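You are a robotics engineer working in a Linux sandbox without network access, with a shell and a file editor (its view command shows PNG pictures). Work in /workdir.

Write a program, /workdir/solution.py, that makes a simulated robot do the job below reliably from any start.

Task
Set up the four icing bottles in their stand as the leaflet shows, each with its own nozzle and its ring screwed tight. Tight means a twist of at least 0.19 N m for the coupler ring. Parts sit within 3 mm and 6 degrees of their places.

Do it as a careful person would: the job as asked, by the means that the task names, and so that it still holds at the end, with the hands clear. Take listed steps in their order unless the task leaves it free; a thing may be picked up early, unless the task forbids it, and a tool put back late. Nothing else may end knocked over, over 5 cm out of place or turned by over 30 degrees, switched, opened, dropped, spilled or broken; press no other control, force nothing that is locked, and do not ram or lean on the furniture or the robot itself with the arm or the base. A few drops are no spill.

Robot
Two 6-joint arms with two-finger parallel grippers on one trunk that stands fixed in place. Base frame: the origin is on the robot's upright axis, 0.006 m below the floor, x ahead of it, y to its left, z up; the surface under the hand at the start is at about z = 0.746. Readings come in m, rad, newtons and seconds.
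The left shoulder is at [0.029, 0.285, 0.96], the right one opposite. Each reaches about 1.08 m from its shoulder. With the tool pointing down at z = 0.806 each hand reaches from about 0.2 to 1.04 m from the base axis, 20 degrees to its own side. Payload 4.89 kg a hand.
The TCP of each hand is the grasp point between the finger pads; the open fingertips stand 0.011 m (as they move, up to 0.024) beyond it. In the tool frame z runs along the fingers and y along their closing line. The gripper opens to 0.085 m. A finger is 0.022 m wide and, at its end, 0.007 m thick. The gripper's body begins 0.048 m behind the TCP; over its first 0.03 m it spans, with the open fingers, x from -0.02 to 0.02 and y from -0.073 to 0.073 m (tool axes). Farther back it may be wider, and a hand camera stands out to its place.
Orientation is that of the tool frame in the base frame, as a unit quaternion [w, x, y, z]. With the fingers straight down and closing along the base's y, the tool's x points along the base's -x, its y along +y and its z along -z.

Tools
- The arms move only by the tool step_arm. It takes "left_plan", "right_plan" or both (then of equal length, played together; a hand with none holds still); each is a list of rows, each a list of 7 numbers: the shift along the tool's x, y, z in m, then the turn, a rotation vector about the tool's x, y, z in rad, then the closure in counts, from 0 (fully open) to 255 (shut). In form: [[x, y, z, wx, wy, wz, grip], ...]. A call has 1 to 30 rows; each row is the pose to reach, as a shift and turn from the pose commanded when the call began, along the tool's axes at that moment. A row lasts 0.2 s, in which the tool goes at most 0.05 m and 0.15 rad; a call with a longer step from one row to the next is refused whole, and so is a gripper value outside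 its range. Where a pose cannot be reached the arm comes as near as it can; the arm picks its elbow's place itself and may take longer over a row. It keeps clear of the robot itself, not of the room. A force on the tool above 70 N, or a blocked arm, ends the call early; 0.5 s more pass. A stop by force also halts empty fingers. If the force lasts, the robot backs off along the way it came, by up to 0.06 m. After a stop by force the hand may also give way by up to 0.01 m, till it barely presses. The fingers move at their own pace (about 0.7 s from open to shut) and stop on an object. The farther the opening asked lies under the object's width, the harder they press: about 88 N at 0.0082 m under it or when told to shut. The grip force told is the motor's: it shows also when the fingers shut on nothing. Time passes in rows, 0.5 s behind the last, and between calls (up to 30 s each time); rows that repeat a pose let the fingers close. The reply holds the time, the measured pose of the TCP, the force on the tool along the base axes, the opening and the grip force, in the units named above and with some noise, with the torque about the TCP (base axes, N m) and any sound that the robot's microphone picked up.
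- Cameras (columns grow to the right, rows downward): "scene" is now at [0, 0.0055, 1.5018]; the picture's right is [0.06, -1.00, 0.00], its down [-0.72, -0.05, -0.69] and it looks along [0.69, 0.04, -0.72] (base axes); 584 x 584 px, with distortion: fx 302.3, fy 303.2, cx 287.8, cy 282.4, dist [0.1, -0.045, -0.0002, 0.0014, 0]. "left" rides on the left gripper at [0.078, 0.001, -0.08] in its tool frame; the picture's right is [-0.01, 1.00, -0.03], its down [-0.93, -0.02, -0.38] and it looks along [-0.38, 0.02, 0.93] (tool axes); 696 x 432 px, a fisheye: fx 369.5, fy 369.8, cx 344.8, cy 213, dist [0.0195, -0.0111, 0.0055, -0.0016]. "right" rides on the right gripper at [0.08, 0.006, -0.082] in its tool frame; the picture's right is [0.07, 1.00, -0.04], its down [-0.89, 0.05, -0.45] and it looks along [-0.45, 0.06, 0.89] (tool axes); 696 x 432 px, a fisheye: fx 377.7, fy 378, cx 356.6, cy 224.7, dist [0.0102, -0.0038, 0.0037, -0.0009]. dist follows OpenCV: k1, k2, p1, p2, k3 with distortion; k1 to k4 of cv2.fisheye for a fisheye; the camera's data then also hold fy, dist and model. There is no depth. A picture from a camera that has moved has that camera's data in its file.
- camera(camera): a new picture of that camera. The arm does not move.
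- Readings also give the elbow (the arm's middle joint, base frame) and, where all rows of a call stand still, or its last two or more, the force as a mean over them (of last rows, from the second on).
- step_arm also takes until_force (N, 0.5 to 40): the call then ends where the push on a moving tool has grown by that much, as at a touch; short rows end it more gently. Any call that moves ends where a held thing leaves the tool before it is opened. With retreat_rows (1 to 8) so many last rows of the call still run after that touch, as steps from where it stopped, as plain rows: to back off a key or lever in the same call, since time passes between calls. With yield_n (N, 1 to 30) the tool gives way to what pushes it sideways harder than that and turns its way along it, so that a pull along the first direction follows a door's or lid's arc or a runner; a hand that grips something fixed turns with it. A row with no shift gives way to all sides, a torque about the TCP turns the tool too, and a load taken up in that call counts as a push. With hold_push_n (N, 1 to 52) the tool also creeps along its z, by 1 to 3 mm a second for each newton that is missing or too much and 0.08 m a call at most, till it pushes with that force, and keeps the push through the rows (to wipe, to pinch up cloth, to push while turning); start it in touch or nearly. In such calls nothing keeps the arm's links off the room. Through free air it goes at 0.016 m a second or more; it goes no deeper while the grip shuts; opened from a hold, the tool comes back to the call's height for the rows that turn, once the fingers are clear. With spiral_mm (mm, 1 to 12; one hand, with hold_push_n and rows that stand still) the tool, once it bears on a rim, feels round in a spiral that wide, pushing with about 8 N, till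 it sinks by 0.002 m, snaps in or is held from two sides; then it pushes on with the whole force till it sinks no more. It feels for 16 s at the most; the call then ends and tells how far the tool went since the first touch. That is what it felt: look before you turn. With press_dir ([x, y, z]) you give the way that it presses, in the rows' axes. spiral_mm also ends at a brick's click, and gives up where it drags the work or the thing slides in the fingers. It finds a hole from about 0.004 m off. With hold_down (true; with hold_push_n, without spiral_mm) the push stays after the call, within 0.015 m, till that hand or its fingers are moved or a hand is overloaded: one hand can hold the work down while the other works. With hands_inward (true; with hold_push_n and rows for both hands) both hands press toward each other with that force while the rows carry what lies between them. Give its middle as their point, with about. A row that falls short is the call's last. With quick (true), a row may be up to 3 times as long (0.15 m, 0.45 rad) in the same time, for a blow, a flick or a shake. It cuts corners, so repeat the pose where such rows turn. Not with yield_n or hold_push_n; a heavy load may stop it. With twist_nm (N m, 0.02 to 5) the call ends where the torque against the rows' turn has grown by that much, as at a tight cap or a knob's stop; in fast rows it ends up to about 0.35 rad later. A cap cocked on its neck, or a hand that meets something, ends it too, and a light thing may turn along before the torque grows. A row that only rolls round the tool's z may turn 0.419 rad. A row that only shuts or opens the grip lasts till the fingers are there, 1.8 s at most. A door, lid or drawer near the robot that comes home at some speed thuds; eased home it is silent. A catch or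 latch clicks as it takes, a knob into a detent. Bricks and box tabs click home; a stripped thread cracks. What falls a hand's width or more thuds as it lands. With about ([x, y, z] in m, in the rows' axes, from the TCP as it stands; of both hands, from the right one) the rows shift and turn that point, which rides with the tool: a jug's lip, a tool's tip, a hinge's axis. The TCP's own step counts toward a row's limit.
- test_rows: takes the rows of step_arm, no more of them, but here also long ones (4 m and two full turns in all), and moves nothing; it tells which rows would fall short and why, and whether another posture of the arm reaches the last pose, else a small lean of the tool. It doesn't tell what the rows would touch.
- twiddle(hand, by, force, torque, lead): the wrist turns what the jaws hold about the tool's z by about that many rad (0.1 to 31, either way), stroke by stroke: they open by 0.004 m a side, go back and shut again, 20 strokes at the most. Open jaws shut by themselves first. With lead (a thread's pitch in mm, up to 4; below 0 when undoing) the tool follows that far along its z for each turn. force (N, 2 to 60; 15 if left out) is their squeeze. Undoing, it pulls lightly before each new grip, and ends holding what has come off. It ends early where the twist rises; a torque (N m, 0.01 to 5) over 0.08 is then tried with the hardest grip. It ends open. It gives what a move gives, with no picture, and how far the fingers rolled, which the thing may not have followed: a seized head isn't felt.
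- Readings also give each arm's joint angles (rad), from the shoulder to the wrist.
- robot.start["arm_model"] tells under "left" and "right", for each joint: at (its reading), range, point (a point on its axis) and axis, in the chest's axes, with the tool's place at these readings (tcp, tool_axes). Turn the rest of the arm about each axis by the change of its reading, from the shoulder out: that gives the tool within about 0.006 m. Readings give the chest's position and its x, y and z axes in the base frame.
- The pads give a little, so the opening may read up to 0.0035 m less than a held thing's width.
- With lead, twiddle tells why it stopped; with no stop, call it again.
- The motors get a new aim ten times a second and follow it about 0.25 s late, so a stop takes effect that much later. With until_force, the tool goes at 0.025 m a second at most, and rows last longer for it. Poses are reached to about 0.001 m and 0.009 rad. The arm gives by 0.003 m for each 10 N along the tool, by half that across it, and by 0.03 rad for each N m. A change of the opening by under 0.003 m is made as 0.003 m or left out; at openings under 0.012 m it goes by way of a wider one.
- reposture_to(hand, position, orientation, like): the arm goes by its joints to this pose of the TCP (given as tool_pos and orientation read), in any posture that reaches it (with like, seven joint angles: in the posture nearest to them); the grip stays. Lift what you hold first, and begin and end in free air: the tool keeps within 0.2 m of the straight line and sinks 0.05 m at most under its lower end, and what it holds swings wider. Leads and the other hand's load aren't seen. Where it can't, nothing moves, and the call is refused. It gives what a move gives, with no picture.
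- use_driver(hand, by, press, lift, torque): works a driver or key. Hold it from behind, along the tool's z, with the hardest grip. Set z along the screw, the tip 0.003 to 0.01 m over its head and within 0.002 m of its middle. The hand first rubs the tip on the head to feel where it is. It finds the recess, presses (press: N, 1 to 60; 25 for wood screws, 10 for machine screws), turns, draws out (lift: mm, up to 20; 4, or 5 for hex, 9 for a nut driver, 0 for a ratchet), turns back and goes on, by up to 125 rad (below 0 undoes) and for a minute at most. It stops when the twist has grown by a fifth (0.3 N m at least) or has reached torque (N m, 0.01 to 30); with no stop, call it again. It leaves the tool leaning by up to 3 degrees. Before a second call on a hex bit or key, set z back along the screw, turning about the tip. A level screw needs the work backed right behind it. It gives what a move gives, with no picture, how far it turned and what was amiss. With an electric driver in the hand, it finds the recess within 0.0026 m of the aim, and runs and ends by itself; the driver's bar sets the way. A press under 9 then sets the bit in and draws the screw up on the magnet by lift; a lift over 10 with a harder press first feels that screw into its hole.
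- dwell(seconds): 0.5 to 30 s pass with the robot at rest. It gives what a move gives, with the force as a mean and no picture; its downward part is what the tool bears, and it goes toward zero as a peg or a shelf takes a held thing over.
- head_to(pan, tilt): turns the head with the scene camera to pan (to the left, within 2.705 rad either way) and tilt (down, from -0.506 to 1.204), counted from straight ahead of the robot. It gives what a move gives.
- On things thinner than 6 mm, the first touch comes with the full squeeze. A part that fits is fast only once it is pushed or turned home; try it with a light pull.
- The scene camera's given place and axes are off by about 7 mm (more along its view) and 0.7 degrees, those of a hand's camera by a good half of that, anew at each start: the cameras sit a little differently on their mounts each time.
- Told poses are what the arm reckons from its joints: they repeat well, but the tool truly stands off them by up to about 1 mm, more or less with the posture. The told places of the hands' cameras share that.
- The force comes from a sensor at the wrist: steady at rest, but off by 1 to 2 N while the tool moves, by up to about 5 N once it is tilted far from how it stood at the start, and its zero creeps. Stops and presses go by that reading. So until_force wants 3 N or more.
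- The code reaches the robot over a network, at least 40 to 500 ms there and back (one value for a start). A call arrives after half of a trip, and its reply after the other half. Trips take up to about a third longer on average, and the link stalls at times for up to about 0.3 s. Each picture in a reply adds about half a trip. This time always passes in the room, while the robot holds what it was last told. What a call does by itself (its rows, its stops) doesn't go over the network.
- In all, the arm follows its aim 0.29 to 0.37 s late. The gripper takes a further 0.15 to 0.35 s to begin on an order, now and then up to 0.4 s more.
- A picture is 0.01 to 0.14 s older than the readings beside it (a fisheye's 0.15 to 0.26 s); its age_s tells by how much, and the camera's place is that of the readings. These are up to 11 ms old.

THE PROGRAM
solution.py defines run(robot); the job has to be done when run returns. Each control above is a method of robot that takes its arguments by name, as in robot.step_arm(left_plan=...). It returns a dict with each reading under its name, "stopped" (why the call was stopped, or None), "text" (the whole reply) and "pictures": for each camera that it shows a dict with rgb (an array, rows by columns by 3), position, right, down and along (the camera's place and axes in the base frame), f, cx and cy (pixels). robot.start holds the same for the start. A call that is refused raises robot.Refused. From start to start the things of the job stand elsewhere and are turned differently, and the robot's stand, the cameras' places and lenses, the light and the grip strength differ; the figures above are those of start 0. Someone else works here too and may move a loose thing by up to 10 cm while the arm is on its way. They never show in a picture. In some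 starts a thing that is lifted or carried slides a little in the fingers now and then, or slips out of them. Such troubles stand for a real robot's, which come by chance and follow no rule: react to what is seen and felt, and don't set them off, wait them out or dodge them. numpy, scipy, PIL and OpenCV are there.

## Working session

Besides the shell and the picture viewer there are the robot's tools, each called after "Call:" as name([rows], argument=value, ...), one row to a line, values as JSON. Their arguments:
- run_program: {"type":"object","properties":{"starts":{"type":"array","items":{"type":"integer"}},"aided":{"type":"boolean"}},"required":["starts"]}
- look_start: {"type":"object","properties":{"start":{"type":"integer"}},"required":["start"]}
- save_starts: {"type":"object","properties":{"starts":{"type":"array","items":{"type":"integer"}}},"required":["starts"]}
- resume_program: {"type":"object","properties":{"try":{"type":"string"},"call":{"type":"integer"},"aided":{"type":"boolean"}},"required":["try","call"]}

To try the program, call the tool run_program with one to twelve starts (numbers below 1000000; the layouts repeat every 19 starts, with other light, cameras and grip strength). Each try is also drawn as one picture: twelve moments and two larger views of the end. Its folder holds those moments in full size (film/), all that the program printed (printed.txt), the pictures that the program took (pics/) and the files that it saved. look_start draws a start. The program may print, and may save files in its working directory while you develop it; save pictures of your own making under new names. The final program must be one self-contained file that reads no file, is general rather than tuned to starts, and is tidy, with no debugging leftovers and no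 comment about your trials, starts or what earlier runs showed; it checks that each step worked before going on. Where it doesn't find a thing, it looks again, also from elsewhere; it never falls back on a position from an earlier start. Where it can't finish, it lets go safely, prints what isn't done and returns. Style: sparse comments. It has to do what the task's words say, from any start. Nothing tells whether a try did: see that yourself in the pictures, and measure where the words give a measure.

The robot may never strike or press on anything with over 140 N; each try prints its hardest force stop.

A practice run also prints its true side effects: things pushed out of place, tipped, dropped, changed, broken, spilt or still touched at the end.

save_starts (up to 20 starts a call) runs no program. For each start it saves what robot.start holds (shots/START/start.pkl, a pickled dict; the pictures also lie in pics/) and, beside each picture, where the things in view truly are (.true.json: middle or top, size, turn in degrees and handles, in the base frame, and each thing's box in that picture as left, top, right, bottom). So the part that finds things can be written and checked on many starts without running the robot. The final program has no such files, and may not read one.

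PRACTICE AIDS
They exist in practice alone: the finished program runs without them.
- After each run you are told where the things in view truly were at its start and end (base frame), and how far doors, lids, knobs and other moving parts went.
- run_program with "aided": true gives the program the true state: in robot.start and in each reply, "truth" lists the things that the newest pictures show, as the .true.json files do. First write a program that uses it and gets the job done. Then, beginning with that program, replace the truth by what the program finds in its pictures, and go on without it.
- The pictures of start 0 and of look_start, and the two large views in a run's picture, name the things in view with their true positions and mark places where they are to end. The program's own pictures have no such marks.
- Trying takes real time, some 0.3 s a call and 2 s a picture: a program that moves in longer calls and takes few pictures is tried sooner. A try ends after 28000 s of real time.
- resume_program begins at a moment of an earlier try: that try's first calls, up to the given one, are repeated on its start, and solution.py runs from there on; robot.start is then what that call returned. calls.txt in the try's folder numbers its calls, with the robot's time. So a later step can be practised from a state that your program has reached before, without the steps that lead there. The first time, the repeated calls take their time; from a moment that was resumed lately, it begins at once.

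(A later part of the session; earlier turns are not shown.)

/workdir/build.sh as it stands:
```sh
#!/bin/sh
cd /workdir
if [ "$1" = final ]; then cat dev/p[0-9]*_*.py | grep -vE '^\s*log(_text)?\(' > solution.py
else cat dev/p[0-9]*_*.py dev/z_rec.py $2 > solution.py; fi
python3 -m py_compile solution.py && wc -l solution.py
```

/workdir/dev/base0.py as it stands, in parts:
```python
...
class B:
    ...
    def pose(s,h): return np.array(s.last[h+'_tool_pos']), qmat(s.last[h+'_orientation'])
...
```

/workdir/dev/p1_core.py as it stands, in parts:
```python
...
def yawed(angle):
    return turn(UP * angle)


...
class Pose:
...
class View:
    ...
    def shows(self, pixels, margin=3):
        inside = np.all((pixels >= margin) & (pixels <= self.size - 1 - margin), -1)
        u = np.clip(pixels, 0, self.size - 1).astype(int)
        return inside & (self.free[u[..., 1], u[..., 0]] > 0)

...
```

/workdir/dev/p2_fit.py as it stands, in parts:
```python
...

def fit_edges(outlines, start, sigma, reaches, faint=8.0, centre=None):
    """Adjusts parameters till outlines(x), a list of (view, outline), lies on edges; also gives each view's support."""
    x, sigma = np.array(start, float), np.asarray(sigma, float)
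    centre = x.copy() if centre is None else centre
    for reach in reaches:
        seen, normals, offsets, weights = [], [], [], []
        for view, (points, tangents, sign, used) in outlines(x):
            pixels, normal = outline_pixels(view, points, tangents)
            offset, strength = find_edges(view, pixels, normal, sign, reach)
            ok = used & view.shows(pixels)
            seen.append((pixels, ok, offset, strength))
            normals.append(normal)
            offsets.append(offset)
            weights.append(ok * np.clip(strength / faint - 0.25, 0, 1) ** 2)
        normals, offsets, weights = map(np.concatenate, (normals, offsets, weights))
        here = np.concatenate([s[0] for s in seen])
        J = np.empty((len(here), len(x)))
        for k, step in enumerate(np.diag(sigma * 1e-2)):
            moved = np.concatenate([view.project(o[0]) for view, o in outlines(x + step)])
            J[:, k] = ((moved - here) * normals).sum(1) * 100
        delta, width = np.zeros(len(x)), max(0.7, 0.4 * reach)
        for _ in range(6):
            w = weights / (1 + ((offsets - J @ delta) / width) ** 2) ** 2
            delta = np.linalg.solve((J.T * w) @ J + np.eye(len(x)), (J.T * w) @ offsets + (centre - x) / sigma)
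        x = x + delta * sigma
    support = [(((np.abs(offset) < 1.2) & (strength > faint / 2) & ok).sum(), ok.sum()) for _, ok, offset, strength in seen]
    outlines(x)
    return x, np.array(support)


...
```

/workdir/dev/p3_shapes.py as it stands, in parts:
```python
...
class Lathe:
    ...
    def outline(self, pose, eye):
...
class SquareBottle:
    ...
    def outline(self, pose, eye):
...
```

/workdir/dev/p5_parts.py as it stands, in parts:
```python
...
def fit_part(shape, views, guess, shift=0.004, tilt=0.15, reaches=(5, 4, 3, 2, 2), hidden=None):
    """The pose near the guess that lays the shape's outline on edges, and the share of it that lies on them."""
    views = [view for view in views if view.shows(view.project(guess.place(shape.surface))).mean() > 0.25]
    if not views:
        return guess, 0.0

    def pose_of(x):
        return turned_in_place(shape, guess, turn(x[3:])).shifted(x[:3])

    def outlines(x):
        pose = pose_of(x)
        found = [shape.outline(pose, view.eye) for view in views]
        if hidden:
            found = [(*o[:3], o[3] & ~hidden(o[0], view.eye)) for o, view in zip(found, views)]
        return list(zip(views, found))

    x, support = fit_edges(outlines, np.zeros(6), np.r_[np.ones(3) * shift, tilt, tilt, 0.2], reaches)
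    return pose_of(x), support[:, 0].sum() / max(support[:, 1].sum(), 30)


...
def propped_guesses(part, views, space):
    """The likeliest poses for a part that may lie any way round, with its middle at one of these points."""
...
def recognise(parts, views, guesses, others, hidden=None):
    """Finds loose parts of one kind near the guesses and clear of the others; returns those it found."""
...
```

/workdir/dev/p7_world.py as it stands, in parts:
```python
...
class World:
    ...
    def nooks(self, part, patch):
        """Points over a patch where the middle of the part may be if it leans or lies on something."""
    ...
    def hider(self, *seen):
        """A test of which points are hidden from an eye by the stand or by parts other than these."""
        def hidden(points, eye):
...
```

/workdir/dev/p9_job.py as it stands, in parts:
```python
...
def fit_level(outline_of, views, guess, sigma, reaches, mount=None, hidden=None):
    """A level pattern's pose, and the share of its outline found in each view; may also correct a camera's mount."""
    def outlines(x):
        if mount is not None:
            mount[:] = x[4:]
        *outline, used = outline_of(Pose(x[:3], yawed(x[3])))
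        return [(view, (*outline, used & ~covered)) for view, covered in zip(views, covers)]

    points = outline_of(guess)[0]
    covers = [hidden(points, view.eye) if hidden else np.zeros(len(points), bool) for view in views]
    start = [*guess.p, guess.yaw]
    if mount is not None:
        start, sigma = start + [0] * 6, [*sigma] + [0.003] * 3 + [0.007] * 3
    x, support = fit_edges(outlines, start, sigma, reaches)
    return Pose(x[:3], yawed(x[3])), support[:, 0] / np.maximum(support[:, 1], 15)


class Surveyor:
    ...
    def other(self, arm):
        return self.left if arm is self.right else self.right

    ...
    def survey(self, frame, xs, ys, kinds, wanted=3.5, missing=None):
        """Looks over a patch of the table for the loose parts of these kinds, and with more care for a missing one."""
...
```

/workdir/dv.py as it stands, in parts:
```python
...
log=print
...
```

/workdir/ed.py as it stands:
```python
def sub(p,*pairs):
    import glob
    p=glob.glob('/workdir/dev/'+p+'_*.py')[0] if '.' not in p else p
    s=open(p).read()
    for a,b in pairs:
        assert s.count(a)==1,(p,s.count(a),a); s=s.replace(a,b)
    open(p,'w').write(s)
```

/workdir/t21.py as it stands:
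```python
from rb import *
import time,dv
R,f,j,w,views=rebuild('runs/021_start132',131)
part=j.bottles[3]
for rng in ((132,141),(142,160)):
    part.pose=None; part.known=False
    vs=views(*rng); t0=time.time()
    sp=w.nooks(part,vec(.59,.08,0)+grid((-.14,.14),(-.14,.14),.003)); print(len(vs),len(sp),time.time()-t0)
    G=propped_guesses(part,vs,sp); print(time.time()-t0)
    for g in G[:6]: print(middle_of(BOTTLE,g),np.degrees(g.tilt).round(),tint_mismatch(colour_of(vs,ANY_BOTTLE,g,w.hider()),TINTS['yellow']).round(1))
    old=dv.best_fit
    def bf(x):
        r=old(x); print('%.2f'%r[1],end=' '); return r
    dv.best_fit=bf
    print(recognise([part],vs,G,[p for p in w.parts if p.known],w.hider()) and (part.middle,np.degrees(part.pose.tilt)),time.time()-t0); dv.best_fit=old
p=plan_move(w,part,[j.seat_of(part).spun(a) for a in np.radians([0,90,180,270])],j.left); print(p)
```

```bash
cd /workdir && python3 - <<'E'
from ed import sub
sub('p2',('def fit_edges(outlines, start, sigma, reaches, faint=8.0, centre=None):','def fit_edges(outlines, start, sigma, reaches, hidden=None, faint=8.0):'),
('''    centre = x.copy() if centre is None else centre
''',''),
('''            ok = used & view.shows(pixels)
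''','''            ok = used & view.shows(pixels)
            if hidden:
                ok[ok] = ~hidden(points[ok], view.eye)
'''),
('(centre - x) / sigma','(start - x) / sigma'))
sub('p5',('''        found = [shape.outline(pose, view.eye) for view in views]
        if hidden:
            found = [(*o[:3], o[3] & ~hidden(o[0], view.eye)) for o, view in zip(found, views)]
        return list(zip(views, found))
''','''        return [(view, shape.outline(pose, view.eye)) for view in views]
'''),('tilt, tilt, 0.2], reaches)','tilt, tilt, 0.2], reaches, hidden)'))
sub('p9',('''        *outline, used = outline_of(Pose(x[:3], yawed(x[3])))
        return [(view, (*outline, used & ~covered)) for view, covered in zip(views, covers)]

    points = outline_of(guess)[0]
    covers = [hidden(points, view.eye) if hidden else np.zeros(len(points), bool) for view in views]
''','''        outline = outline_of(Pose(x[:3], yawed(x[3])))
        return [(view, outline) for view in views]

'''),('x, support = fit_edges(outlines, start, sigma, reaches)','x, support = fit_edges(outlines, start, sigma, reaches, hidden)'))
E
grep -n "fit_edges" dev/p*.py; timeout 500 python3 -u t21.py
```

```text
dev/p2_fit.py:32:def fit_edges(outlines, start, sigma, reaches, hidden=None, faint=8.0):
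dev/p5_parts.py:64:    x, support = fit_edges(outlines, np.zeros(6), np.r_[np.ones(3) * shift, tilt, tilt, 0.2], reaches, hidden)
dev/p5_parts.py:86:    fits = [fit_edges(lambda x: [(view, (points + ways @ x, *rest)) for view, points, *rest in outlines],
dev/p9_job.py:16:    x, support = fit_edges(outlines, start, sigma, reaches, hidden)
dev/p9_job.py:118:        _, support = fit_edges(outlines, rough, [0.006, 0.006, 0.01] + [0.012] * 3, (4, 3, 2, 2))
4 183765 0.8680274486541748
13.593063592910767
[0.612  0.081  0.8093] 36.0 1.2
[0.6    0.078  0.7883] 144.0 1.3
[0.627  0.072  0.8033] 18.0 1.2
[0.621  0.084  0.7823] 27.0 1.2
[0.63   0.078  0.8183] 18.0 1.0
[0.603  0.075  0.8183] 54.0 1.2
0.78 0.77 0.65 0.39 0.43 0.59 0.35 0.49 0.38 0.50 0.31 0.40 0.45 0.33 (array([0.6142, 0.0768, 0.8114]), np.float64(33.62582825395244)) 61.15093922615051
8 183765 0.8224689960479736
18.851452112197876
[0.612  0.078  0.8123] 36.0 0.8
[0.612  0.063  0.8123] 36.0 1.8
[0.597  0.078  0.7883] 144.0 0.7
[0.609  0.087  0.7973] 36.0 0.8
[0.624  0.078  0.7853] 81.0 0.6
[0.606  0.108  0.7853] 36.0 0.8
0.77 0.64 0.68 0.39 0.43 0.31 0.28 0.34 0.26 0.36 0.35 0.35 0.41 0.54 0.31 (array([0.614 , 0.0759, 0.8116]), np.float64(33.05217045684572)) 103.73250079154968
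Plan(cost=np.float64(1.7873349741171936), arm=<dv.Arm object at 0x7fac759401a0>, grasp=<dv.Pose object at 0x7fac75978dd0>, width=0.042, opening=0.055, spin=np.float64(4.71238898038469), goal=<dv.Pose object at 0x7fac75a13950>)
```

```bash
cd /workdir && python3 - <<'E'
from ed import sub
sub('p9',('''    def survey(self, frame, xs, ys, kinds, wanted=3.5, missing=None):
        """Looks over a patch of the table for the loose parts of these kinds, and with more care for a missing one."""''',
'''    def survey(self, frame, xs, ys, kinds, wanted=3.5):
        """Looks over a patch of the table for the loose parts of these kinds; returns the pictures and the patch."""'''),
('''        if not len(area):
            return
''','''        if not len(area):
            return None
'''),('''        if not views:
            return
''','''        if not views:
            return None
'''),
('''        if missing and not missing.known:
            recognise([missing], views, propped_guesses(missing, views, world.nooks(missing, patch)), certain, world.hider())
            log("propped", missing.known and missing.middle, missing.known and np.degrees(missing.pose.tilt))
''',''),
('''for p in certain if p in sought])
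''','''for p in certain if p in sought])
        return views, patch
'''),
('''        """Looks for a missing part where it was last, then further round, then over the whole table."""
        world = self.world
''','''        """Looks for a missing part where it was last and ever further round; if it rests nowhere, it may lean."""
        world, looks = self.world, []
'''),
('''            self.survey(Pose(middle, world.wall.R), (-reach, reach), (-reach, reach),
                        (Bottle,) if isinstance(part, Bottle) else (Ring, Nozzle), missing=part)
            if part.known:
                return
''','''            looks.append(self.survey(Pose(middle, world.wall.R), (-reach, reach), (-reach, reach),
                                     (Bottle,) if isinstance(part, Bottle) else (Ring, Nozzle)))
            if part.known:
                return
        others = [other for other in world.parts if other.known]
        for views, patch in filter(None, looks):
            if recognise([part], views, propped_guesses(part, views, world.nooks(part, patch)), others, world.hider()):
                log("propped", part.middle, np.degrees(part.pose.tilt))
                return
'''))
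sub('p5',('len(found) < 16 and','len(found) < 12 and'))
E
./build.sh && timeout 400 python3 fake.py x 41 | tail -5
```

```text
2003 solution.py
41 (L3): l[t0 b-15 c1.3 z56] l[t0 b-15 c1.3 z56] l[t0 b-0 c0.8 z58] l[t0 b-0 c0.9 z58] l[t0 b15 c3.7 z6] r[t102 b90 c9.4 d5.6] r[t103 b90 c6.9 d5.6] r[t99 b90 c6.8 d5.6] r[t0 b-0 c2.7 z2]Tr1.2 r[t0 b-0 c2.8 z2]Tr1.2 r[t0 b-0 c2.9 z2]Tr1.3 r[t0 b15 c3.9 z9]Tr1.3 motion 306s cpu 39 plan 27
```

Call:
run_program(starts=[132,148,149,150,151,152,153,154,155,156,157,158], aided=true)

```text
start 132: the program ran to its end; ended at 1369 s after 428 calls; force stops 0; side effects: none; picture: runs/022_start132/film.png
truly, at the start (base frame, m): bottle stand middle [0.695, 0.076, 0.75], turned 170.0 degrees; blue icing bottle middle [0.809, 0.413, 0.794], turned -148.0 degrees; green icing bottle middle [0.501, 0.311, 0.79], turned 96.0 degrees; pink icing bottle middle [0.871, 0.447, 0.794], turned -18.0 degrees; yellow icing bottle middle [0.745, 0.396, 0.794], turned 122.0 degrees; round icing nozzle middle [0.806, -0.32, 0.748], turned -3.0 degrees; star icing nozzle middle [0.824, -0.287, 0.764], turned -107.0 degrees; petal icing nozzle middle [0.746, -0.214, 0.766], turned 16.0 degrees; drop icing nozzle middle [0.921, -0.281, 0.752], turned 71.0 degrees; coupler ring middle [0.571, -0.318, 0.738], turned 161.0 degrees; coupler ring middle [0.682, -0.142, 0.752], turned -21.0 degrees; coupler ring middle [0.62, -0.165, 0.752], turned 147.0 degrees; coupler ring middle [0.675, -0.361, 0.75], turned -82.0 degrees; bottle pan middle [0.783, 0.366, 0.737], turned -86.0 degrees; nozzle pan middle [0.777, -0.247, 0.742], turned -85.0 degrees
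truly, at the end (base frame, m): bottle stand middle [0.695, 0.076, 0.75], turned 170.0 degrees; blue icing bottle middle [0.796, 0.045, 0.802], turned 168.0 degrees; green icing bottle middle [0.727, 0.057, 0.802], turned 77.0 degrees; pink icing bottle middle [0.658, 0.069, 0.802], turned -102.0 degrees; yellow icing bottle middle [0.589, 0.08, 0.802], turned 77.0 degrees; round icing nozzle middle [0.796, 0.045, 0.873], turned 157.0 degrees; star icing nozzle middle [0.727, 0.058, 0.872], turned -90.0 degrees; petal icing nozzle middle [0.659, 0.069, 0.874], turned 41.0 degrees; drop icing nozzle middle [0.589, 0.081, 0.87], turned 102.0 degrees; coupler ring middle [0.589, 0.08, 0.849], turned -164.0 degrees; coupler ring middle [0.796, 0.045, 0.849], turned -2.0 degrees; coupler ring middle [0.727, 0.057, 0.849], turned 166.0 degrees; coupler ring middle [0.658, 0.069, 0.849], turned -57.0 degrees; sprinkles jar middle [0.634, -0.718, 0.765], turned -99.0 degrees; candle box middle [0.545, -0.906, 0.77], turned 99.0 degrees
Trying again: the silver nozzle lies badly in the fingers.
All four bottles are set up.

start 148: the program ran to its end; ended at 1321 s after 372 calls; force stops 0; side effects: none; picture: runs/022_start148/film.png
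truly, at the start (base frame, m): bottle stand middle [0.724, 0.056, 0.766], turned -177.0 degrees; blue icing bottle middle [0.787, 0.466, 0.81], turned 147.0 degrees; green icing bottle middle [0.844, 0.35, 0.81], turned -106.0 degrees; pink icing bottle middle [0.638, 0.358, 0.81], turned 130.0 degrees; yellow icing bottle middle [0.701, 0.335, 0.81], turned 127.0 degrees; round icing nozzle middle [0.958, -0.205, 0.771], turned -78.0 degrees; star icing nozzle middle [0.936, -0.151, 0.77], turned 33.0 degrees; petal icing nozzle middle [0.855, -0.089, 0.755], turned -10.0 degrees; drop icing nozzle middle [0.966, -0.308, 0.768], turned -13.0 degrees; coupler ring middle [0.612, -0.172, 0.754], turned 15.0 degrees; coupler ring middle [0.677, -0.232, 0.768], turned -48.0 degrees; coupler ring middle [0.725, -0.2, 0.768], turned -28.0 degrees; coupler ring middle [0.673, -0.347, 0.768], turned -54.0 degrees; bottle pan middle [0.75, 0.409, 0.753], turned -76.0 degrees; nozzle pan middle [0.821, -0.238, 0.758], turned -87.0 degrees
truly, at the end (base frame, m): bottle stand middle [0.724, 0.056, 0.766], turned -177.0 degrees; blue icing bottle middle [0.83, 0.048, 0.818], turned 89.0 degrees; green icing bottle middle [0.76, 0.045, 0.818], turned -90.0 degrees; pink icing bottle middle [0.69, 0.041, 0.818], turned 179.0 degrees; yellow icing bottle middle [0.62, 0.037, 0.818], turned 90.0 degrees; round icing nozzle middle [0.83, 0.049, 0.889], turned -56.0 degrees; star icing nozzle middle [0.76, 0.045, 0.888], turned 41.0 degrees; petal icing nozzle middle [0.69, 0.041, 0.89], turned -16.0 degrees; drop icing nozzle middle [0.62, 0.038, 0.886], turned 17.0 degrees; coupler ring middle [0.62, 0.037, 0.864], turned 24.0 degrees; coupler ring middle [0.76, 0.045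, 0.864], turned -23.0 degrees; coupler ring middle [0.69, 0.041, 0.864], turned -14.0 degrees; coupler ring middle [0.83, 0.048, 0.864], turned -35.0 degrees; sprinkles jar middle [0.728, -0.679, 0.781], turned -103.0 degrees; bottle pan middle [0.75, 0.409, 0.753], turned -76.0 degrees
Trying again: the yellow bottle slipped out of the fingers.
All four bottles are set up.

start 149: the program ran to its end; ended at 1253 s after 369 calls; force stops 0; side effects: none; picture: runs/022_start149/film.png
truly, at the start (base frame, m): bottle stand middle [0.575, -0.053, 0.761], turned 29.0 degrees; blue icing bottle middle [0.766, 0.258, 0.805], turned -13.0 degrees; green icing bottle middle [0.608, 0.396, 0.805], turned 0.0 degrees; pink icing bottle middle [0.617, 0.317, 0.805], turned 10.0 degrees; yellow icing bottle middle [0.719, 0.418, 0.805], turned 17.0 degrees; round icing nozzle middle [0.836, -0.374, 0.766], turned 70.0 degrees; star icing nozzle middle [0.684, -0.258, 0.775], turned 38.0 degrees; petal icing nozzle middle [0.829, -0.263, 0.767], turned 29.0 degrees; drop icing nozzle middle [0.751, -0.42, 0.763], turned -163.0 degrees; coupler ring middle [0.492, -0.313, 0.749], turned -164.0 degrees; coupler ring middle [0.542, -0.268, 0.763], turned -52.0 degrees; coupler ring middle [0.577, -0.448, 0.763], turned -8.0 degrees; coupler ring middle [0.674, -0.441, 0.76], turned -97.0 degrees; nozzle pan middle [0.712, -0.33, 0.753], turned -82.0 degrees; bottle pan middle [0.73, 0.34, 0.748], turned -106.0 degrees; sprinkles jar middle [0.563, -0.733, 0.776], turned -89.0 degrees
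truly, at the end (base frame, m): bottle stand middle [0.575, -0.053, 0.761], turned 29.0 degrees; blue icing bottle middle [0.477, -0.093, 0.813], turned -64.0 degrees; green icing bottle middle [0.538, -0.059, 0.813], turned -63.0 degrees; pink icing bottle middle [0.599, -0.025, 0.813], turned -64.0 degrees; yellow icing bottle middle [0.66, 0.009, 0.813], turned 116.0 degrees; round icing nozzle middle [0.477, -0.093, 0.884], turned 100.0 degrees; star icing nozzle middle [0.538, -0.058, 0.883], turned 63.0 degrees; petal icing nozzle middle [0.599, -0.024, 0.885], turned 49.0 degrees; drop icing nozzle middle [0.661, 0.009, 0.881], turned -127.0 degrees; coupler ring middle [0.66, 0.009, 0.859], turned -139.0 degrees; coupler ring middle [0.538, -0.059, 0.859], turned -36.0 degrees; coupler ring middle [0.477, -0.093, 0.859], turned 69.0 degrees; coupler ring middle [0.599, -0.025, 0.859], turned -71.0 degrees; sprinkles jar middle [0.563, -0.733, 0.776], turned -89.0 degrees; bottle pan middle [0.73, 0.34, 0.748], turned -106.0 degrees; candle box middle [0.471, -0.901, 0.781], turned -6.0 degrees
All four bottles are set up.

start 150: the program ran to its end; ended at 1201 s after 384 calls; force stops 0; side effects: none; picture: runs/022_start150/film.png
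truly, at the start (base frame, m): bottle stand middle [0.51, 0.166, 0.764], turned 9.0 degrees; blue icing bottle middle [0.545, 0.49, 0.808], turned -71.0 degrees; green icing bottle middle [0.744, 0.326, 0.808], turned -37.0 degrees; pink icing bottle middle [0.625, 0.356, 0.808], turned 11.0 degrees; yellow icing bottle middle [0.327, 0.354, 0.804], turned -33.0 degrees; round icing nozzle middle [0.788, -0.265, 0.769], turned -48.0 degrees; star icing nozzle middle [0.79, -0.16, 0.757], turned -97.0 degrees; petal icing nozzle middle [0.631, -0.091, 0.766], turned 52.0 degrees; drop icing nozzle middle [0.674, -0.206, 0.776], turned 131.0 degrees; coupler ring middle [0.55, -0.173, 0.766], turned 155.0 degrees; coupler ring middle [0.608, -0.2, 0.766], turned -69.0 degrees; coupler ring middle [0.502, -0.309, 0.76], turned 106.0 degrees; coupler ring middle [0.612, -0.32, 0.761], turned 29.0 degrees; bottle pan middle [0.63, 0.393, 0.751], turned -106.0 degrees; nozzle pan middle [0.667, -0.218, 0.755], turned -85.0 degrees; leaflet middle [0.938, 0.122, 0.876], turned -86.0 degrees
truly, at the end (base frame, m): bottle stand middle [0.51, 0.166, 0.764], turned 9.0 degrees; blue icing bottle middle [0.404, 0.164, 0.816], turned -85.0 degrees; green icing bottle middle [0.473, 0.174, 0.816], turned -85.0 degrees; pink icing bottle middle [0.543, 0.184, 0.816], turned 6.0 degrees; yellow icing bottle middle [0.612, 0.195, 0.816], turned 5.0 degrees; round icing nozzle middle [0.404, 0.164, 0.887], turned -6.0 degrees; star icing nozzle middle [0.474, 0.174, 0.886], turned 34.0 degrees; petal icing nozzle middle [0.543, 0.184, 0.888], turned 69.0 degrees; drop icing nozzle middle [0.612, 0.195, 0.884], turned 160.0 degrees; coupler ring middle [0.612, 0.195, 0.862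], turned -176.0 degrees; coupler ring middle [0.404, 0.164, 0.862], turned -42.0 degrees; coupler ring middle [0.543, 0.184, 0.862], turned 92.0 degrees; coupler ring middle [0.473, 0.174, 0.862], turned 8.0 degrees; sprinkles jar middle [0.558, -0.67, 0.778], turned -85.0 degrees; bottle pan middle [0.63, 0.393, 0.751], turned -106.0 degrees; candle box middle [0.506, -0.807, 0.765], turned -109.0 degrees
All four bottles are set up.

start 151: the program ran to its end; ended at 1234 s after 370 calls; force stops 0; side effects: none; picture: runs/022_start151/film.png
truly, at the start (base frame, m): bottle stand middle [0.695, 0.076, 0.75], turned 170.0 degrees; blue icing bottle middle [0.809, 0.414, 0.794], turned -148.0 degrees; green icing bottle middle [0.501, 0.311, 0.79], turned 96.0 degrees; pink icing bottle middle [0.871, 0.447, 0.794], turned -18.0 degrees; yellow icing bottle middle [0.744, 0.396, 0.794], turned 122.0 degrees; round icing nozzle middle [0.807, -0.327, 0.742], turned 50.0 degrees; star icing nozzle middle [0.824, -0.287, 0.764], turned -107.0 degrees; petal icing nozzle middle [0.746, -0.214, 0.766], turned 16.0 degrees; drop icing nozzle middle [0.921, -0.281, 0.752], turned 71.0 degrees; coupler ring middle [0.572, -0.318, 0.738], turned 161.0 degrees; coupler ring middle [0.682, -0.142, 0.752], turned -21.0 degrees; coupler ring middle [0.62, -0.165, 0.752], turned 147.0 degrees; coupler ring middle [0.675, -0.361, 0.75], turned -82.0 degrees; bottle pan middle [0.783, 0.366, 0.737], turned -86.0 degrees; nozzle pan middle [0.777, -0.247, 0.742], turned -85.0 degrees
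truly, at the end (base frame, m): bottle stand middle [0.695, 0.076, 0.75], turned 170.0 degrees; blue icing bottle middle [0.796, 0.045, 0.802], turned 167.0 degrees; green icing bottle middle [0.727, 0.057, 0.802], turned 77.0 degrees; pink icing bottle middle [0.658, 0.069, 0.802], turned -104.0 degrees; yellow icing bottle middle [0.589, 0.081, 0.802], turned 76.0 degrees; round icing nozzle middle [0.796, 0.045, 0.873], turned -106.0 degrees; star icing nozzle middle [0.727, 0.057, 0.872], turned -95.0 degrees; petal icing nozzle middle [0.658, 0.069, 0.874], turned 39.0 degrees; drop icing nozzle middle [0.589, 0.081, 0.87], turned 104.0 degrees; coupler ring middle [0.589, 0.081, 0.849], turned -166.0 degrees; coupler ring middle [0.727, 0.057, 0.849], turned -10.0 degrees; coupler ring middle [0.796, 0.045, 0.849], turned 158.0 degrees; coupler ring middle [0.658, 0.069, 0.849], turned -61.0 degrees; sprinkles jar middle [0.634, -0.718, 0.765], turned -99.0 degrees; candle box middle [0.545, -0.906, 0.77], turned 107.0 degrees
All four bottles are set up.

start 152: the program ran to its end; ended at 1210 s after 372 calls; force stops 0; side effects: none; picture: runs/022_start152/film.png
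truly, at the start (base frame, m): bottle stand middle [0.489, -0.035, 0.766], turned -175.0 degrees; blue icing bottle middle [0.58, 0.332, 0.81], turned -76.0 degrees; green icing bottle middle [0.538, 0.391, 0.81], turned -150.0 degrees; pink icing bottle middle [0.729, 0.389, 0.81], turned 75.0 degrees; yellow icing bottle middle [0.749, 0.272, 0.81], turned 98.0 degrees; round icing nozzle middle [0.538, -0.168, 0.767], turned -40.0 degrees; star icing nozzle middle [0.664, -0.17, 0.78], turned 157.0 degrees; petal icing nozzle middle [0.684, -0.246, 0.782], turned 176.0 degrees; drop icing nozzle middle [0.757, -0.36, 0.768], turned -145.0 degrees; coupler ring middle [0.513, -0.213, 0.768], turned -108.0 degrees; coupler ring middle [0.498, -0.349, 0.754], turned -82.0 degrees; coupler ring middle [0.603, -0.371, 0.758], turned -98.0 degrees; coupler ring middle [0.59, -0.301, 0.768], turned 13.0 degrees; nozzle pan middle [0.678, -0.276, 0.757], turned -79.0 degrees; bottle pan middle [0.663, 0.345, 0.753], turned -82.0 degrees
truly, at the end (base frame, m): bottle stand middle [0.489, -0.035, 0.766], turned -175.0 degrees; blue icing bottle middle [0.595, -0.039, 0.818], turned -89.0 degrees; green icing bottle middle [0.525, -0.045, 0.818], turned -179.0 degrees; pink icing bottle middle [0.455, -0.051, 0.818], turned 1.0 degrees; yellow icing bottle middle [0.386, -0.057, 0.818], turned 91.0 degrees; round icing nozzle middle [0.594, -0.039, 0.889], turned -54.0 degrees; star icing nozzle middle [0.525, -0.045, 0.888], turned 153.0 degrees; petal icing nozzle middle [0.456, -0.051, 0.89], turned 174.0 degrees; drop icing nozzle middle [0.386, -0.057, 0.886], turned -117.0 degrees; coupler ring middle [0.595, -0.039, 0.864], turned -105.0 degrees; coupler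 ring middle [0.455, -0.051, 0.864], turned -55.0 degrees; coupler ring middle [0.386, -0.057, 0.864], turned -71.0 degrees; coupler ring middle [0.525, -0.045, 0.864], turned 34.0 degrees; sprinkles jar middle [0.562, -0.749, 0.78], turned -99.0 degrees; bottle pan middle [0.663, 0.345, 0.753], turned -82.0 degrees; candle box middle [0.532, -0.884, 0.758], turned -88.0 degrees
Trying again: the white ring is no longer where it was.
All four bottles are set up.

start 153: the program ran to its end; ended at 1094 s after 349 calls; force stops 0; side effects: none; picture: runs/022_start153/film.png
truly, at the start (base frame, m): bottle stand middle [0.673, 0.167, 0.763], turned 139.0 degrees; blue icing bottle middle [0.662, 0.457, 0.807], turned 32.0 degrees; green icing bottle middle [0.477, 0.331, 0.803], turned 119.0 degrees; pink icing bottle middle [0.672, 0.374, 0.807], turned -160.0 degrees; yellow icing bottle middle [0.732, 0.484, 0.807], turned 134.0 degrees; round icing nozzle middle [0.969, -0.18, 0.768], turned 38.0 degrees; star icing nozzle middle [0.962, -0.024, 0.767], turned -12.0 degrees; petal icing nozzle middle [0.88, -0.174, 0.779], turned -170.0 degrees; drop icing nozzle middle [0.881, 0.018, 0.761], turned -111.0 degrees; coupler ring middle [0.794, -0.251, 0.762], turned -91.0 degrees; coupler ring middle [0.762, -0.133, 0.765], turned 92.0 degrees; coupler ring middle [0.715, -0.068, 0.765], turned 30.0 degrees; coupler ring middle [0.625, -0.165, 0.751], turned -3.0 degrees; nozzle pan middle [0.836, -0.139, 0.754], turned -81.0 degrees; bottle pan middle [0.703, 0.468, 0.75], turned -81.0 degrees
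truly, at the end (base frame, m): bottle stand middle [0.673, 0.167, 0.763], turned 139.0 degrees; blue icing bottle middle [0.744, 0.088, 0.815], turned -44.0 degrees; green icing bottle middle [0.691, 0.134, 0.815], turned 136.0 degrees; pink icing bottle middle [0.638, 0.18, 0.815], turned 136.0 degrees; yellow icing bottle middle [0.585, 0.226, 0.815], turned 136.0 degrees; round icing nozzle middle [0.744, 0.088, 0.886], turned 54.0 degrees; star icing nozzle middle [0.69, 0.134, 0.885], turned -1.0 degrees; petal icing nozzle middle [0.637, 0.18, 0.887], turned -138.0 degrees; drop icing nozzle middle [0.585, 0.225, 0.883], turned -93.0 degrees; coupler ring middle [0.691, 0.134, 0.861], turned -75.0 degrees; coupler ring middle [0.744, 0.088, 0.861], turned 81.0 degrees; coupler ring middle [0.638, 0.18, 0.861], turned 45.0 degrees; coupler ring middle [0.585, 0.226, 0.861], turned 22.0 degrees; bottle pan middle [0.703, 0.468, 0.75], turned -81.0 degrees
All four bottles are set up.

start 154: the program ran to its end; ended at 1218 s after 371 calls; force stops 0; side effects: none; picture: runs/022_start154/film.png
truly, at the start (base frame, m): bottle stand middle [0.575, -0.025, 0.755], turned -70.0 degrees; blue icing bottle middle [0.727, 0.238, 0.799], turned 169.0 degrees; green icing bottle middle [0.561, 0.213, 0.795], turned -118.0 degrees; pink icing bottle middle [0.883, 0.348, 0.799], turned -56.0 degrees; yellow icing bottle middle [0.846, 0.213, 0.799], turned 127.0 degrees; round icing nozzle middle [0.79, -0.428, 0.747], turned 143.0 degrees; star icing nozzle middle [0.638, -0.44, 0.748], turned -7.0 degrees; petal icing nozzle middle [0.723, -0.439, 0.748], turned 35.0 degrees; drop icing nozzle middle [0.796, -0.355, 0.757], turned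 98.0 degrees; coupler ring middle [0.559, -0.451, 0.753], turned -168.0 degrees; coupler ring middle [0.54, -0.326, 0.757], turned 3.0 degrees; coupler ring middle [0.542, -0.261, 0.757], turned 82.0 degrees; coupler ring middle [0.474, -0.335, 0.743], turned -164.0 degrees; nozzle pan middle [0.687, -0.354, 0.747], turned -92.0 degrees; sprinkles jar middle [0.534, -0.852, 0.77], turned -49.0 degrees
truly, at the end (base frame, m): bottle stand middle [0.575, -0.025, 0.755], turned -70.0 degrees; blue icing bottle middle [0.551, 0.078, 0.807], turned 107.0 degrees; green icing bottle middle [0.575, 0.012, 0.807], turned -163.0 degrees; pink icing bottle middle [0.6, -0.053, 0.807], turned -73.0 degrees; yellow icing bottle middle [0.624, -0.119, 0.807], turned 107.0 degrees; round icing nozzle middle [0.552, 0.078, 0.878], turned -137.0 degrees; star icing nozzle middle [0.575, 0.012, 0.877], turned 137.0 degrees; petal icing nozzle middle [0.599, -0.054, 0.879], turned -115.0 degrees; drop icing nozzle middle [0.624, -0.119, 0.875], turned 122.0 degrees; coupler ring middle [0.624, -0.119, 0.853], turned -138.0 degrees; coupler ring middle [0.551, 0.078, 0.853], turned 46.0 degrees; coupler ring middle [0.6, -0.053, 0.853], turned 95.0 degrees; coupler ring middle [0.575, 0.012, 0.853], turned -143.0 degrees; sprinkles jar middle [0.534, -0.852, 0.77], turned -49.0 degrees; nozzle pan middle [0.687, -0.354, 0.747], turned -92.0 degrees
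All four bottles are set up.

start 155: the program ran to its end; ended at 1257 s after 382 calls; force stops 0; side effects: none; picture: runs/022_start155/film.png
truly, at the start (base frame, m): bottle stand middle [0.5, 0.085, 0.768], turned 87.0 degrees; blue icing bottle middle [0.771, 0.483, 0.812], turned -177.0 degrees; green icing bottle middle [0.654, 0.508, 0.812], turned 68.0 degrees; pink icing bottle middle [0.667, 0.393, 0.812], turned 5.0 degrees; yellow icing bottle middle [0.832, 0.423, 0.812], turned 10.0 degrees; round icing nozzle middle [0.699, -0.127, 0.769], turned 46.0 degrees; star icing nozzle middle [0.8, -0.297, 0.761], turned 88.0 degrees; petal icing nozzle middle [0.781, -0.344, 0.761], turned -53.0 degrees; drop icing nozzle middle [0.81, -0.137, 0.758], turned -152.0 degrees; coupler ring middle [0.647, -0.28, 0.77], turned -27.0 degrees; coupler ring middle [0.556, -0.315, 0.76], turned 150.0 degrees; coupler ring middle [0.58, -0.205, 0.77], turned -102.0 degrees; coupler ring middle [0.486, -0.235, 0.756], turned 22.0 degrees; nozzle pan middle [0.687, -0.256, 0.76], turned -100.0 degrees; bottle pan middle [0.74, 0.416, 0.755], turned -94.0 degrees; sprinkles jar middle [0.574, -0.668, 0.783], turned -89.0 degrees
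truly, at the end (base frame, m): bottle stand middle [0.5, 0.085, 0.768], turned 87.0 degrees; blue icing bottle middle [0.482, -0.02, 0.82], turned 84.0 degrees; green icing bottle middle [0.486, 0.05, 0.82], turned 84.0 degrees; pink icing bottle middle [0.489, 0.12, 0.82], turned -6.0 degrees; yellow icing bottle middle [0.493, 0.19, 0.82], turned -6.0 degrees; round icing nozzle middle [0.482, -0.02, 0.891], turned 34.0 degrees; star icing nozzle middle [0.486, 0.05, 0.89], turned 0.0 degrees; petal icing nozzle middle [0.489, 0.12, 0.892], turned 114.0 degrees; drop icing nozzle middle [0.492, 0.19, 0.888], turned 158.0 degrees; coupler ring middle [0.486, 0.05, 0.867], turned 2.0 degrees; coupler ring middle [0.493, 0.19, 0.867], turned -161.0 degrees; coupler ring middle [0.489, 0.12, 0.867], turned -82.0 degrees; coupler ring middle [0.482, -0.02, 0.867], turned 40.0 degrees; sprinkles jar middle [0.574, -0.668, 0.783], turned -89.0 degrees; candle box middle [0.429, -0.815, 0.769], turned -139.0 degrees; sugar pearl jar middle [0.531, -0.839, 0.783], turned -82.0 degrees
All four bottles are set up.

start 156: the program ran to its end; ended at 1183 s after 372 calls; force stops 0; side effects: none; picture: runs/022_start156/film.png
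truly, at the start (base frame, m): bottle stand middle [0.662, 0.19, 0.761], turned 6.0 degrees; blue icing bottle middle [0.624, 0.428, 0.805], turned 100.0 degrees; green icing bottle middle [0.525, 0.39, 0.801], turned 7.0 degrees; pink icing bottle middle [0.845, 0.495, 0.805], turned 141.0 degrees; yellow icing bottle middle [0.777, 0.583, 0.805], turned 102.0 degrees; round icing nozzle middle [0.945, -0.168, 0.753], turned 33.0 degrees; star icing nozzle middle [0.737, -0.052, 0.775], turned -4.0 degrees; petal icing nozzle middle [0.856, -0.246, 0.777], turned 176.0 degrees; drop icing nozzle middle [0.878, -0.137, 0.773], turned 120.0 degrees; coupler ring middle [0.626, -0.101, 0.756], turned 8.0 degrees; coupler ring middle [0.785, -0.144, 0.763], turned -51.0 degrees; coupler ring middle [0.703, -0.13, 0.763], turned -137.0 degrees; coupler ring middle [0.661, -0.227, 0.749], turned -35.0 degrees; bottle pan middle [0.724, 0.511, 0.748], turned -73.0 degrees; nozzle pan middle [0.832, -0.129, 0.753], turned -62.0 degrees
truly, at the end (base frame, m): bottle stand middle [0.662, 0.19, 0.761], turned 6.0 degrees; blue icing bottle middle [0.556, 0.191, 0.813], turned 94.0 degrees; green icing bottle middle [0.626, 0.199, 0.813], turned 3.0 degrees; pink icing bottle middle [0.695, 0.206, 0.813], turned 93.0 degrees; yellow icing bottle middle [0.765, 0.214, 0.813], turned -176.0 degrees; round icing nozzle middle [0.556, 0.191, 0.884], turned 116.0 degrees; star icing nozzle middle [0.626, 0.198, 0.883], turned 14.0 degrees; petal icing nozzle middle [0.695, 0.206, 0.885], turned -155.0 degrees; drop icing nozzle middle [0.764, 0.214, 0.881], turned 122.0 degrees; coupler ring middle [0.556, 0.191, 0.859], turned 19.0 degrees; coupler ring middle [0.626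, 0.199, 0.859], turned -29.0 degrees; coupler ring middle [0.695, 0.206, 0.859], turned -119.0 degrees; coupler ring middle [0.765, 0.214, 0.859], turned -1.0 degrees; bottle pan middle [0.724, 0.511, 0.748], turned -73.0 degrees
All four bottles are set up.

start 157: the program ran to its end; ended at 1235 s after 355 calls; force stops 0; side effects: none; picture: runs/022_start157/film.png
truly, at the start (base frame, m): bottle stand middle [0.519, 0.07, 0.762], turned -67.0 degrees; blue icing bottle middle [0.567, 0.463, 0.806], turned 152.0 degrees; green icing bottle middle [0.7, 0.379, 0.806], turned -3.0 degrees; pink icing bottle middle [0.641, 0.414, 0.806], turned 48.0 degrees; yellow icing bottle middle [0.538, 0.402, 0.806], turned 154.0 degrees; round icing nozzle middle [0.661, -0.139, 0.777], turned 144.0 degrees; star icing nozzle middle [0.747, -0.146, 0.766], turned 23.0 degrees; petal icing nozzle middle [0.692, -0.19, 0.778], turned 6.0 degrees; drop icing nozzle middle [0.6, -0.165, 0.774], turned 48.0 degrees; coupler ring middle [0.578, -0.359, 0.759], turned 107.0 degrees; coupler ring middle [0.42, -0.223, 0.75], turned 10.0 degrees; coupler ring middle [0.547, -0.292, 0.764], turned 75.0 degrees; coupler ring middle [0.456, -0.322, 0.75], turned -43.0 degrees; nozzle pan middle [0.648, -0.239, 0.754], turned -73.0 degrees; bottle pan middle [0.628, 0.387, 0.749], turned -96.0 degrees; leaflet middle [0.936, 0.065, 0.875], turned -90.0 degrees
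truly, at the end (base frame, m): bottle stand middle [0.519, 0.07, 0.762], turned -67.0 degrees; blue icing bottle middle [0.49, 0.172, 0.814], turned 109.0 degrees; green icing bottle middle [0.517, 0.107, 0.814], turned -71.0 degrees; pink icing bottle middle [0.544, 0.043, 0.814], turned 19.0 degrees; yellow icing bottle middle [0.571, -0.022, 0.814], turned 109.0 degrees; round icing nozzle middle [0.49, 0.172, 0.885], turned 163.0 degrees; star icing nozzle middle [0.517, 0.107, 0.884], turned 16.0 degrees; petal icing nozzle middle [0.544, 0.042, 0.886], turned 15.0 degrees; drop icing nozzle middle [0.571, -0.022, 0.882], turned 54.0 degrees; coupler ring middle [0.571, -0.022, 0.86], turned 124.0 degrees; coupler ring middle [0.517, 0.107, 0.86], turned 38.0 degrees; coupler ring middle [0.49, 0.172, 0.86], turned 104.0 degrees; coupler ring middle [0.544, 0.043, 0.86], turned -19.0 degrees; bottle pan middle [0.628, 0.387, 0.749], turned -96.0 degrees; sprinkles jar middle [0.532, -0.768, 0.777], turned -114.0 degrees; candle box middle [0.418, -0.867, 0.754], turned -100.0 degrees
All four bottles are set up.

start 158: the program ran to its end; ended at 1240 s after 355 calls; force stops 0; side effects: none; picture: runs/022_start158/film.png
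truly, at the start (base frame, m): bottle stand middle [0.634, -0.04, 0.751], turned -54.0 degrees; blue icing bottle middle [0.627, 0.369, 0.795], turned 162.0 degrees; green icing bottle middle [0.829, 0.206, 0.795], turned 156.0 degrees; pink icing bottle middle [0.842, 0.279, 0.795], turned 68.0 degrees; yellow icing bottle middle [0.512, 0.208, 0.791], turned 60.0 degrees; round icing nozzle middle [0.771, -0.343, 0.766], turned -31.0 degrees; star icing nozzle middle [0.718, -0.317, 0.765], turned -61.0 degrees; petal icing nozzle middle [0.777, -0.412, 0.757], turned -112.0 degrees; drop icing nozzle middle [0.735, -0.446, 0.763], turned 103.0 degrees; coupler ring middle [0.482, -0.269, 0.739], turned 142.0 degrees; coupler ring middle [0.533, -0.453, 0.748], turned 71.0 degrees; coupler ring middle [0.587, -0.425, 0.753], turned -142.0 degrees; coupler ring middle [0.591, -0.324, 0.753], turned 127.0 degrees; bottle pan middle [0.73, 0.285, 0.738], turned -96.0 degrees; nozzle pan middle [0.673, -0.382, 0.742], turned -100.0 degrees
truly, at the end (base frame, m): bottle stand middle [0.634, -0.04, 0.751], turned -54.0 degrees; blue icing bottle middle [0.583, 0.052, 0.803], turned 123.0 degrees; green icing bottle middle [0.624, -0.004, 0.803], turned 33.0 degrees; pink icing bottle middle [0.666, -0.061, 0.803], turned 33.0 degrees; yellow icing bottle middle [0.707, -0.117, 0.803], turned 33.0 degrees; round icing nozzle middle [0.583, 0.052, 0.874], turned 0.0 degrees; star icing nozzle middle [0.625, -0.004, 0.873], turned -39.0 degrees; petal icing nozzle middle [0.666, -0.061, 0.875], turned -86.0 degrees; drop icing nozzle middle [0.707, -0.118, 0.871], turned 127.0 degrees; coupler ring middle [0.707, -0.117, 0.849], turned 159.0 degrees; coupler ring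 middle [0.583, 0.052, 0.849], turned 110.0 degrees; coupler ring middle [0.666, -0.061, 0.849], turned -121.0 degrees; coupler ring middle [0.624, -0.004, 0.849], turned 150.0 degrees; sprinkles jar middle [0.568, -0.779, 0.765], turned -61.0 degrees; nozzle pan middle [0.673, -0.382, 0.742], turned -100.0 degrees; bottle pan middle [0.73, 0.285, 0.738], turned -96.0 degrees
All four bottles are set up.
```

```bash
cd /workdir && cp solution.py v/good022.py; grep -n -B16 -A30 "lies badly" runs/022_start132/log.txt | cut -c1-170; echo ======; grep -n -B8 -A25 "slipped" runs/022_start148/log.txt | cut -c1-170
```

```text
58-[120] lowered [0.3039 0.4148 0.1478] [-0.3  0.2  1.3]
59-[123] stand [-0.0975 -0.1107  0.0605] [0.9362]
60-[123] seated? 0.799
61-[123] sits [-1.3  0.7 -0. ] 0.546
62-[123] PLAN the silver nozzle right cost 6.8 beta -75 open 0.036 tilt 84
63-[126] confirm [-0.092  -0.6085 -0.0014] 0.015 0.663
64-[128] descended [ 0.0984 -0.4044 -0.0702] None [0.1 0.2 0.2]
65-[130] gripped 0.022 19.3 [-0.2  0.5  0.1]
66-[134] in hand -0.663 [-0.8  5.5  3.1] 0.725
67-[134] neck [ 0.5289 -1.1124 -1.1129] [0.4937] []
68-[142] find stand (array([ 0., -0., -0.]), array([0.6913, 0.6651, 0.6783])) (array([ 0., -0., -0.]), array([0.6913, 0.6651, 0.6783]))
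69-[148] inspect [-2.7 -0.8 -1.1] 1.764 0.799
70-[148] stand [-0.2991 -0.2747 -0.2035] [0.94   0.8786 0.939 ]
71-[148] sits [-0.4784 -0.4418 -0.9136] 0.000
72-[152] in hand -0.805 [ 0.      0.0012 -0.0007] 0.577
73-[152] neck [ 0.1109 -0.4347 -0.709 ] [0.6163] []
74:[152] PRINT Trying again: the silver nozzle lies badly in the fingers.
75-[155] in hand -1.235 [ 0.3  3.5 -2.8] 0.920
76-[168] pan [0.0188 0.6987 0.7577] [ 0.4 -3.3 -0.2] 0.849
77-[168] survey 4 views 
78-   the white ring [ 0.6828 -0.1415  0.7519] 0 
79-   the white ring [ 0.6209 -0.1652  0.7518] 0 
80-   the silver nozzle [ 0.6077 -0.0624  0.7379] 106
81-[168] PLAN the silver nozzle left cost 12.6 beta -90 open 0.036 tilt 106
82-[172] confirm [-0.2538 -1.2906  0.0065] 0.203 0.811
83-[174] descended [-0.1397 -0.1447 -0.6298] None [-0.6 -0.9 -0.6]
84-[176] gripped 0.022 18.8 [-0.4 -0.7 -0.3]
85-[180] in hand 0.068 [ 0.   0.9 -2. ] 0.831
86-[180] neck [-0.5197 -0.3786 -0.3631] [0.4605] []
87-[188] find stand (array([ 0.,  1., -1.]), array([0.6609, 0.6607, 0.6348])) (array([ 0.,  1., -1.]), array([0.6565, 0.6607, 0.6348]))
88-[195] inspect [ 0.2635 -1.1566 -0.1548] 0.271 0.823
89-[195] stand [-0.2545 -0.9025 -0.2484] [0.9574 0.908  0.9344]
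90-[195] sits [ 0.3673 -0.4806  0.093 ] 0.000
91-[199] in hand 0.038 [ 0.      0.003  -0.0001] 0.547
92-[199] neck [-0.2036 -1.0679  1.0504] [0.4211] []
93-[202] lowered [ 0.  -0.3 13. ] [-1.8  3.8  1.9]
94-[203] feel stopped in row 3 (left hand): it sank and bears again, or is held from two sides; the commanded pose is now the measured one [0.7889 0.0555 0.875 ] , tilt: 
95-stopped in row 3 (left hand): it sank and bears again, or is held from two sides; the commanded pose is now the measured one
96-[204] in hand 0.074 [0.     0.0024 0.0003] 0.459
97-[204] felt [ 4.1 -0.1  3.4]
98-[207] neck [-1.2014 -1.2994 -0.5477] [0.5581] []
99-[207] seated? 0.718
100-[207] sits [-3.7  2.6  0.1] 1.671
101-[214] inspect [ 0.6 -0.3  1.7] 1.304 0.827
102-[214] neck [-0.4551 -1.0552  0.    ] [0.8246] []
103-[214] sits [-0.6197 -0.3844  1.1435] 0.000
104-[214] PLAN the gold nozzle right cost 4.9 beta -0 open 0.036 tilt 0
======
49-[109] seated? 0.824
50-[109] sits [-0.4294  0.3266 -0.0254] 0.619
51-[109] PLAN the yellow bottle left cost 0.8 beta -0 open 0.055 tilt 0
52-[111] confirm [ 0.3052  0.1762 -0.0139] 0.104 0.830
53-[113] descended [-0.5145 -0.152   0.1662] None [-0.5  0.2  0.8]
54-[115] gripped 0.041 29.0 [-0.1  0.4  0.5]
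55-[117] TEXT heard: thud
56-[117] TEXT stopped in row 12 (left hand): the held thing left the tool; the commanded pose is now the measured one
57:[118] PRINT Trying again: the yellow bottle slipped out of the fingers.
58-[128] survey 4 views 
59-   the yellow bottle [0.6958 0.2058 0.7681] 90
60-[128] PLAN the yellow bottle left cost 3.3 beta -45 open 0.055 tilt 90
61-[131] confirm [ 0.4868  0.4643 -0.0065] 0.175 0.734
62-[133] descended [-0.0384  0.2196 -0.4065] None [ 2.9 -1.6  1.4]
63-[135] gripped 0.041 28.9 [ 2.9 -1.6  1.3]
64-[139] in hand -2.749 [ 0.0011  0.0029 -0.0011] 0.562
65-[139] stand [ 0.0791 -0.1376 -0.0676] [0.9111]
66-[142] lowered [ 0.  -0.3  2.8] [-2.1  1.5 -0.3]
67-[145] stand [-0.0867 -0.1539  0.0003] [0.9111]
68-[145] seated? 0.729
69-[145] sits [ 0.8223 -1.1556  0.2252] 1.203
70-[145] PLAN the silver nozzle right cost 5.8 beta -30 open 0.036 tilt 0
71-[148] confirm [-0.1615 -0.3059  0.0048] 0.056 0.816
72-[150] descended [ 0.4671 -0.3585 -0.5745] None [ 1.   0.3 -0.9]
73-[152] gripped 0.022 30.6 [ 1.2  0.4 -1.4]
74-[155] in hand -1.486 [-0.0304  0.2633  0.0175] 0.933
75-[155] neck [-0.1325 -0.1744 -0.1288] [0.7769] []
76-[158] lowered [-0.0735 -0.0755  0.2522] [ 1.1  0.3 -0.1]
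77-[161] neck [-1.0676 -0.7149 -1.0849] [0.7879] []
78-[161] seated? 0.803
79-[161] sits [ 1.1098  0.5241 -0.0219] 0.847
80-[161] PLAN the gold nozzle right cost 4.0 beta -15 open 0.035 tilt 0
81-[163] confirm [ 0.274  -0.2279  0.0061] 0.022 0.882
82-[165] descended [ 0.3826 -0.5606 -0.3919] None [ 0.7  0.4 -0.6]
```

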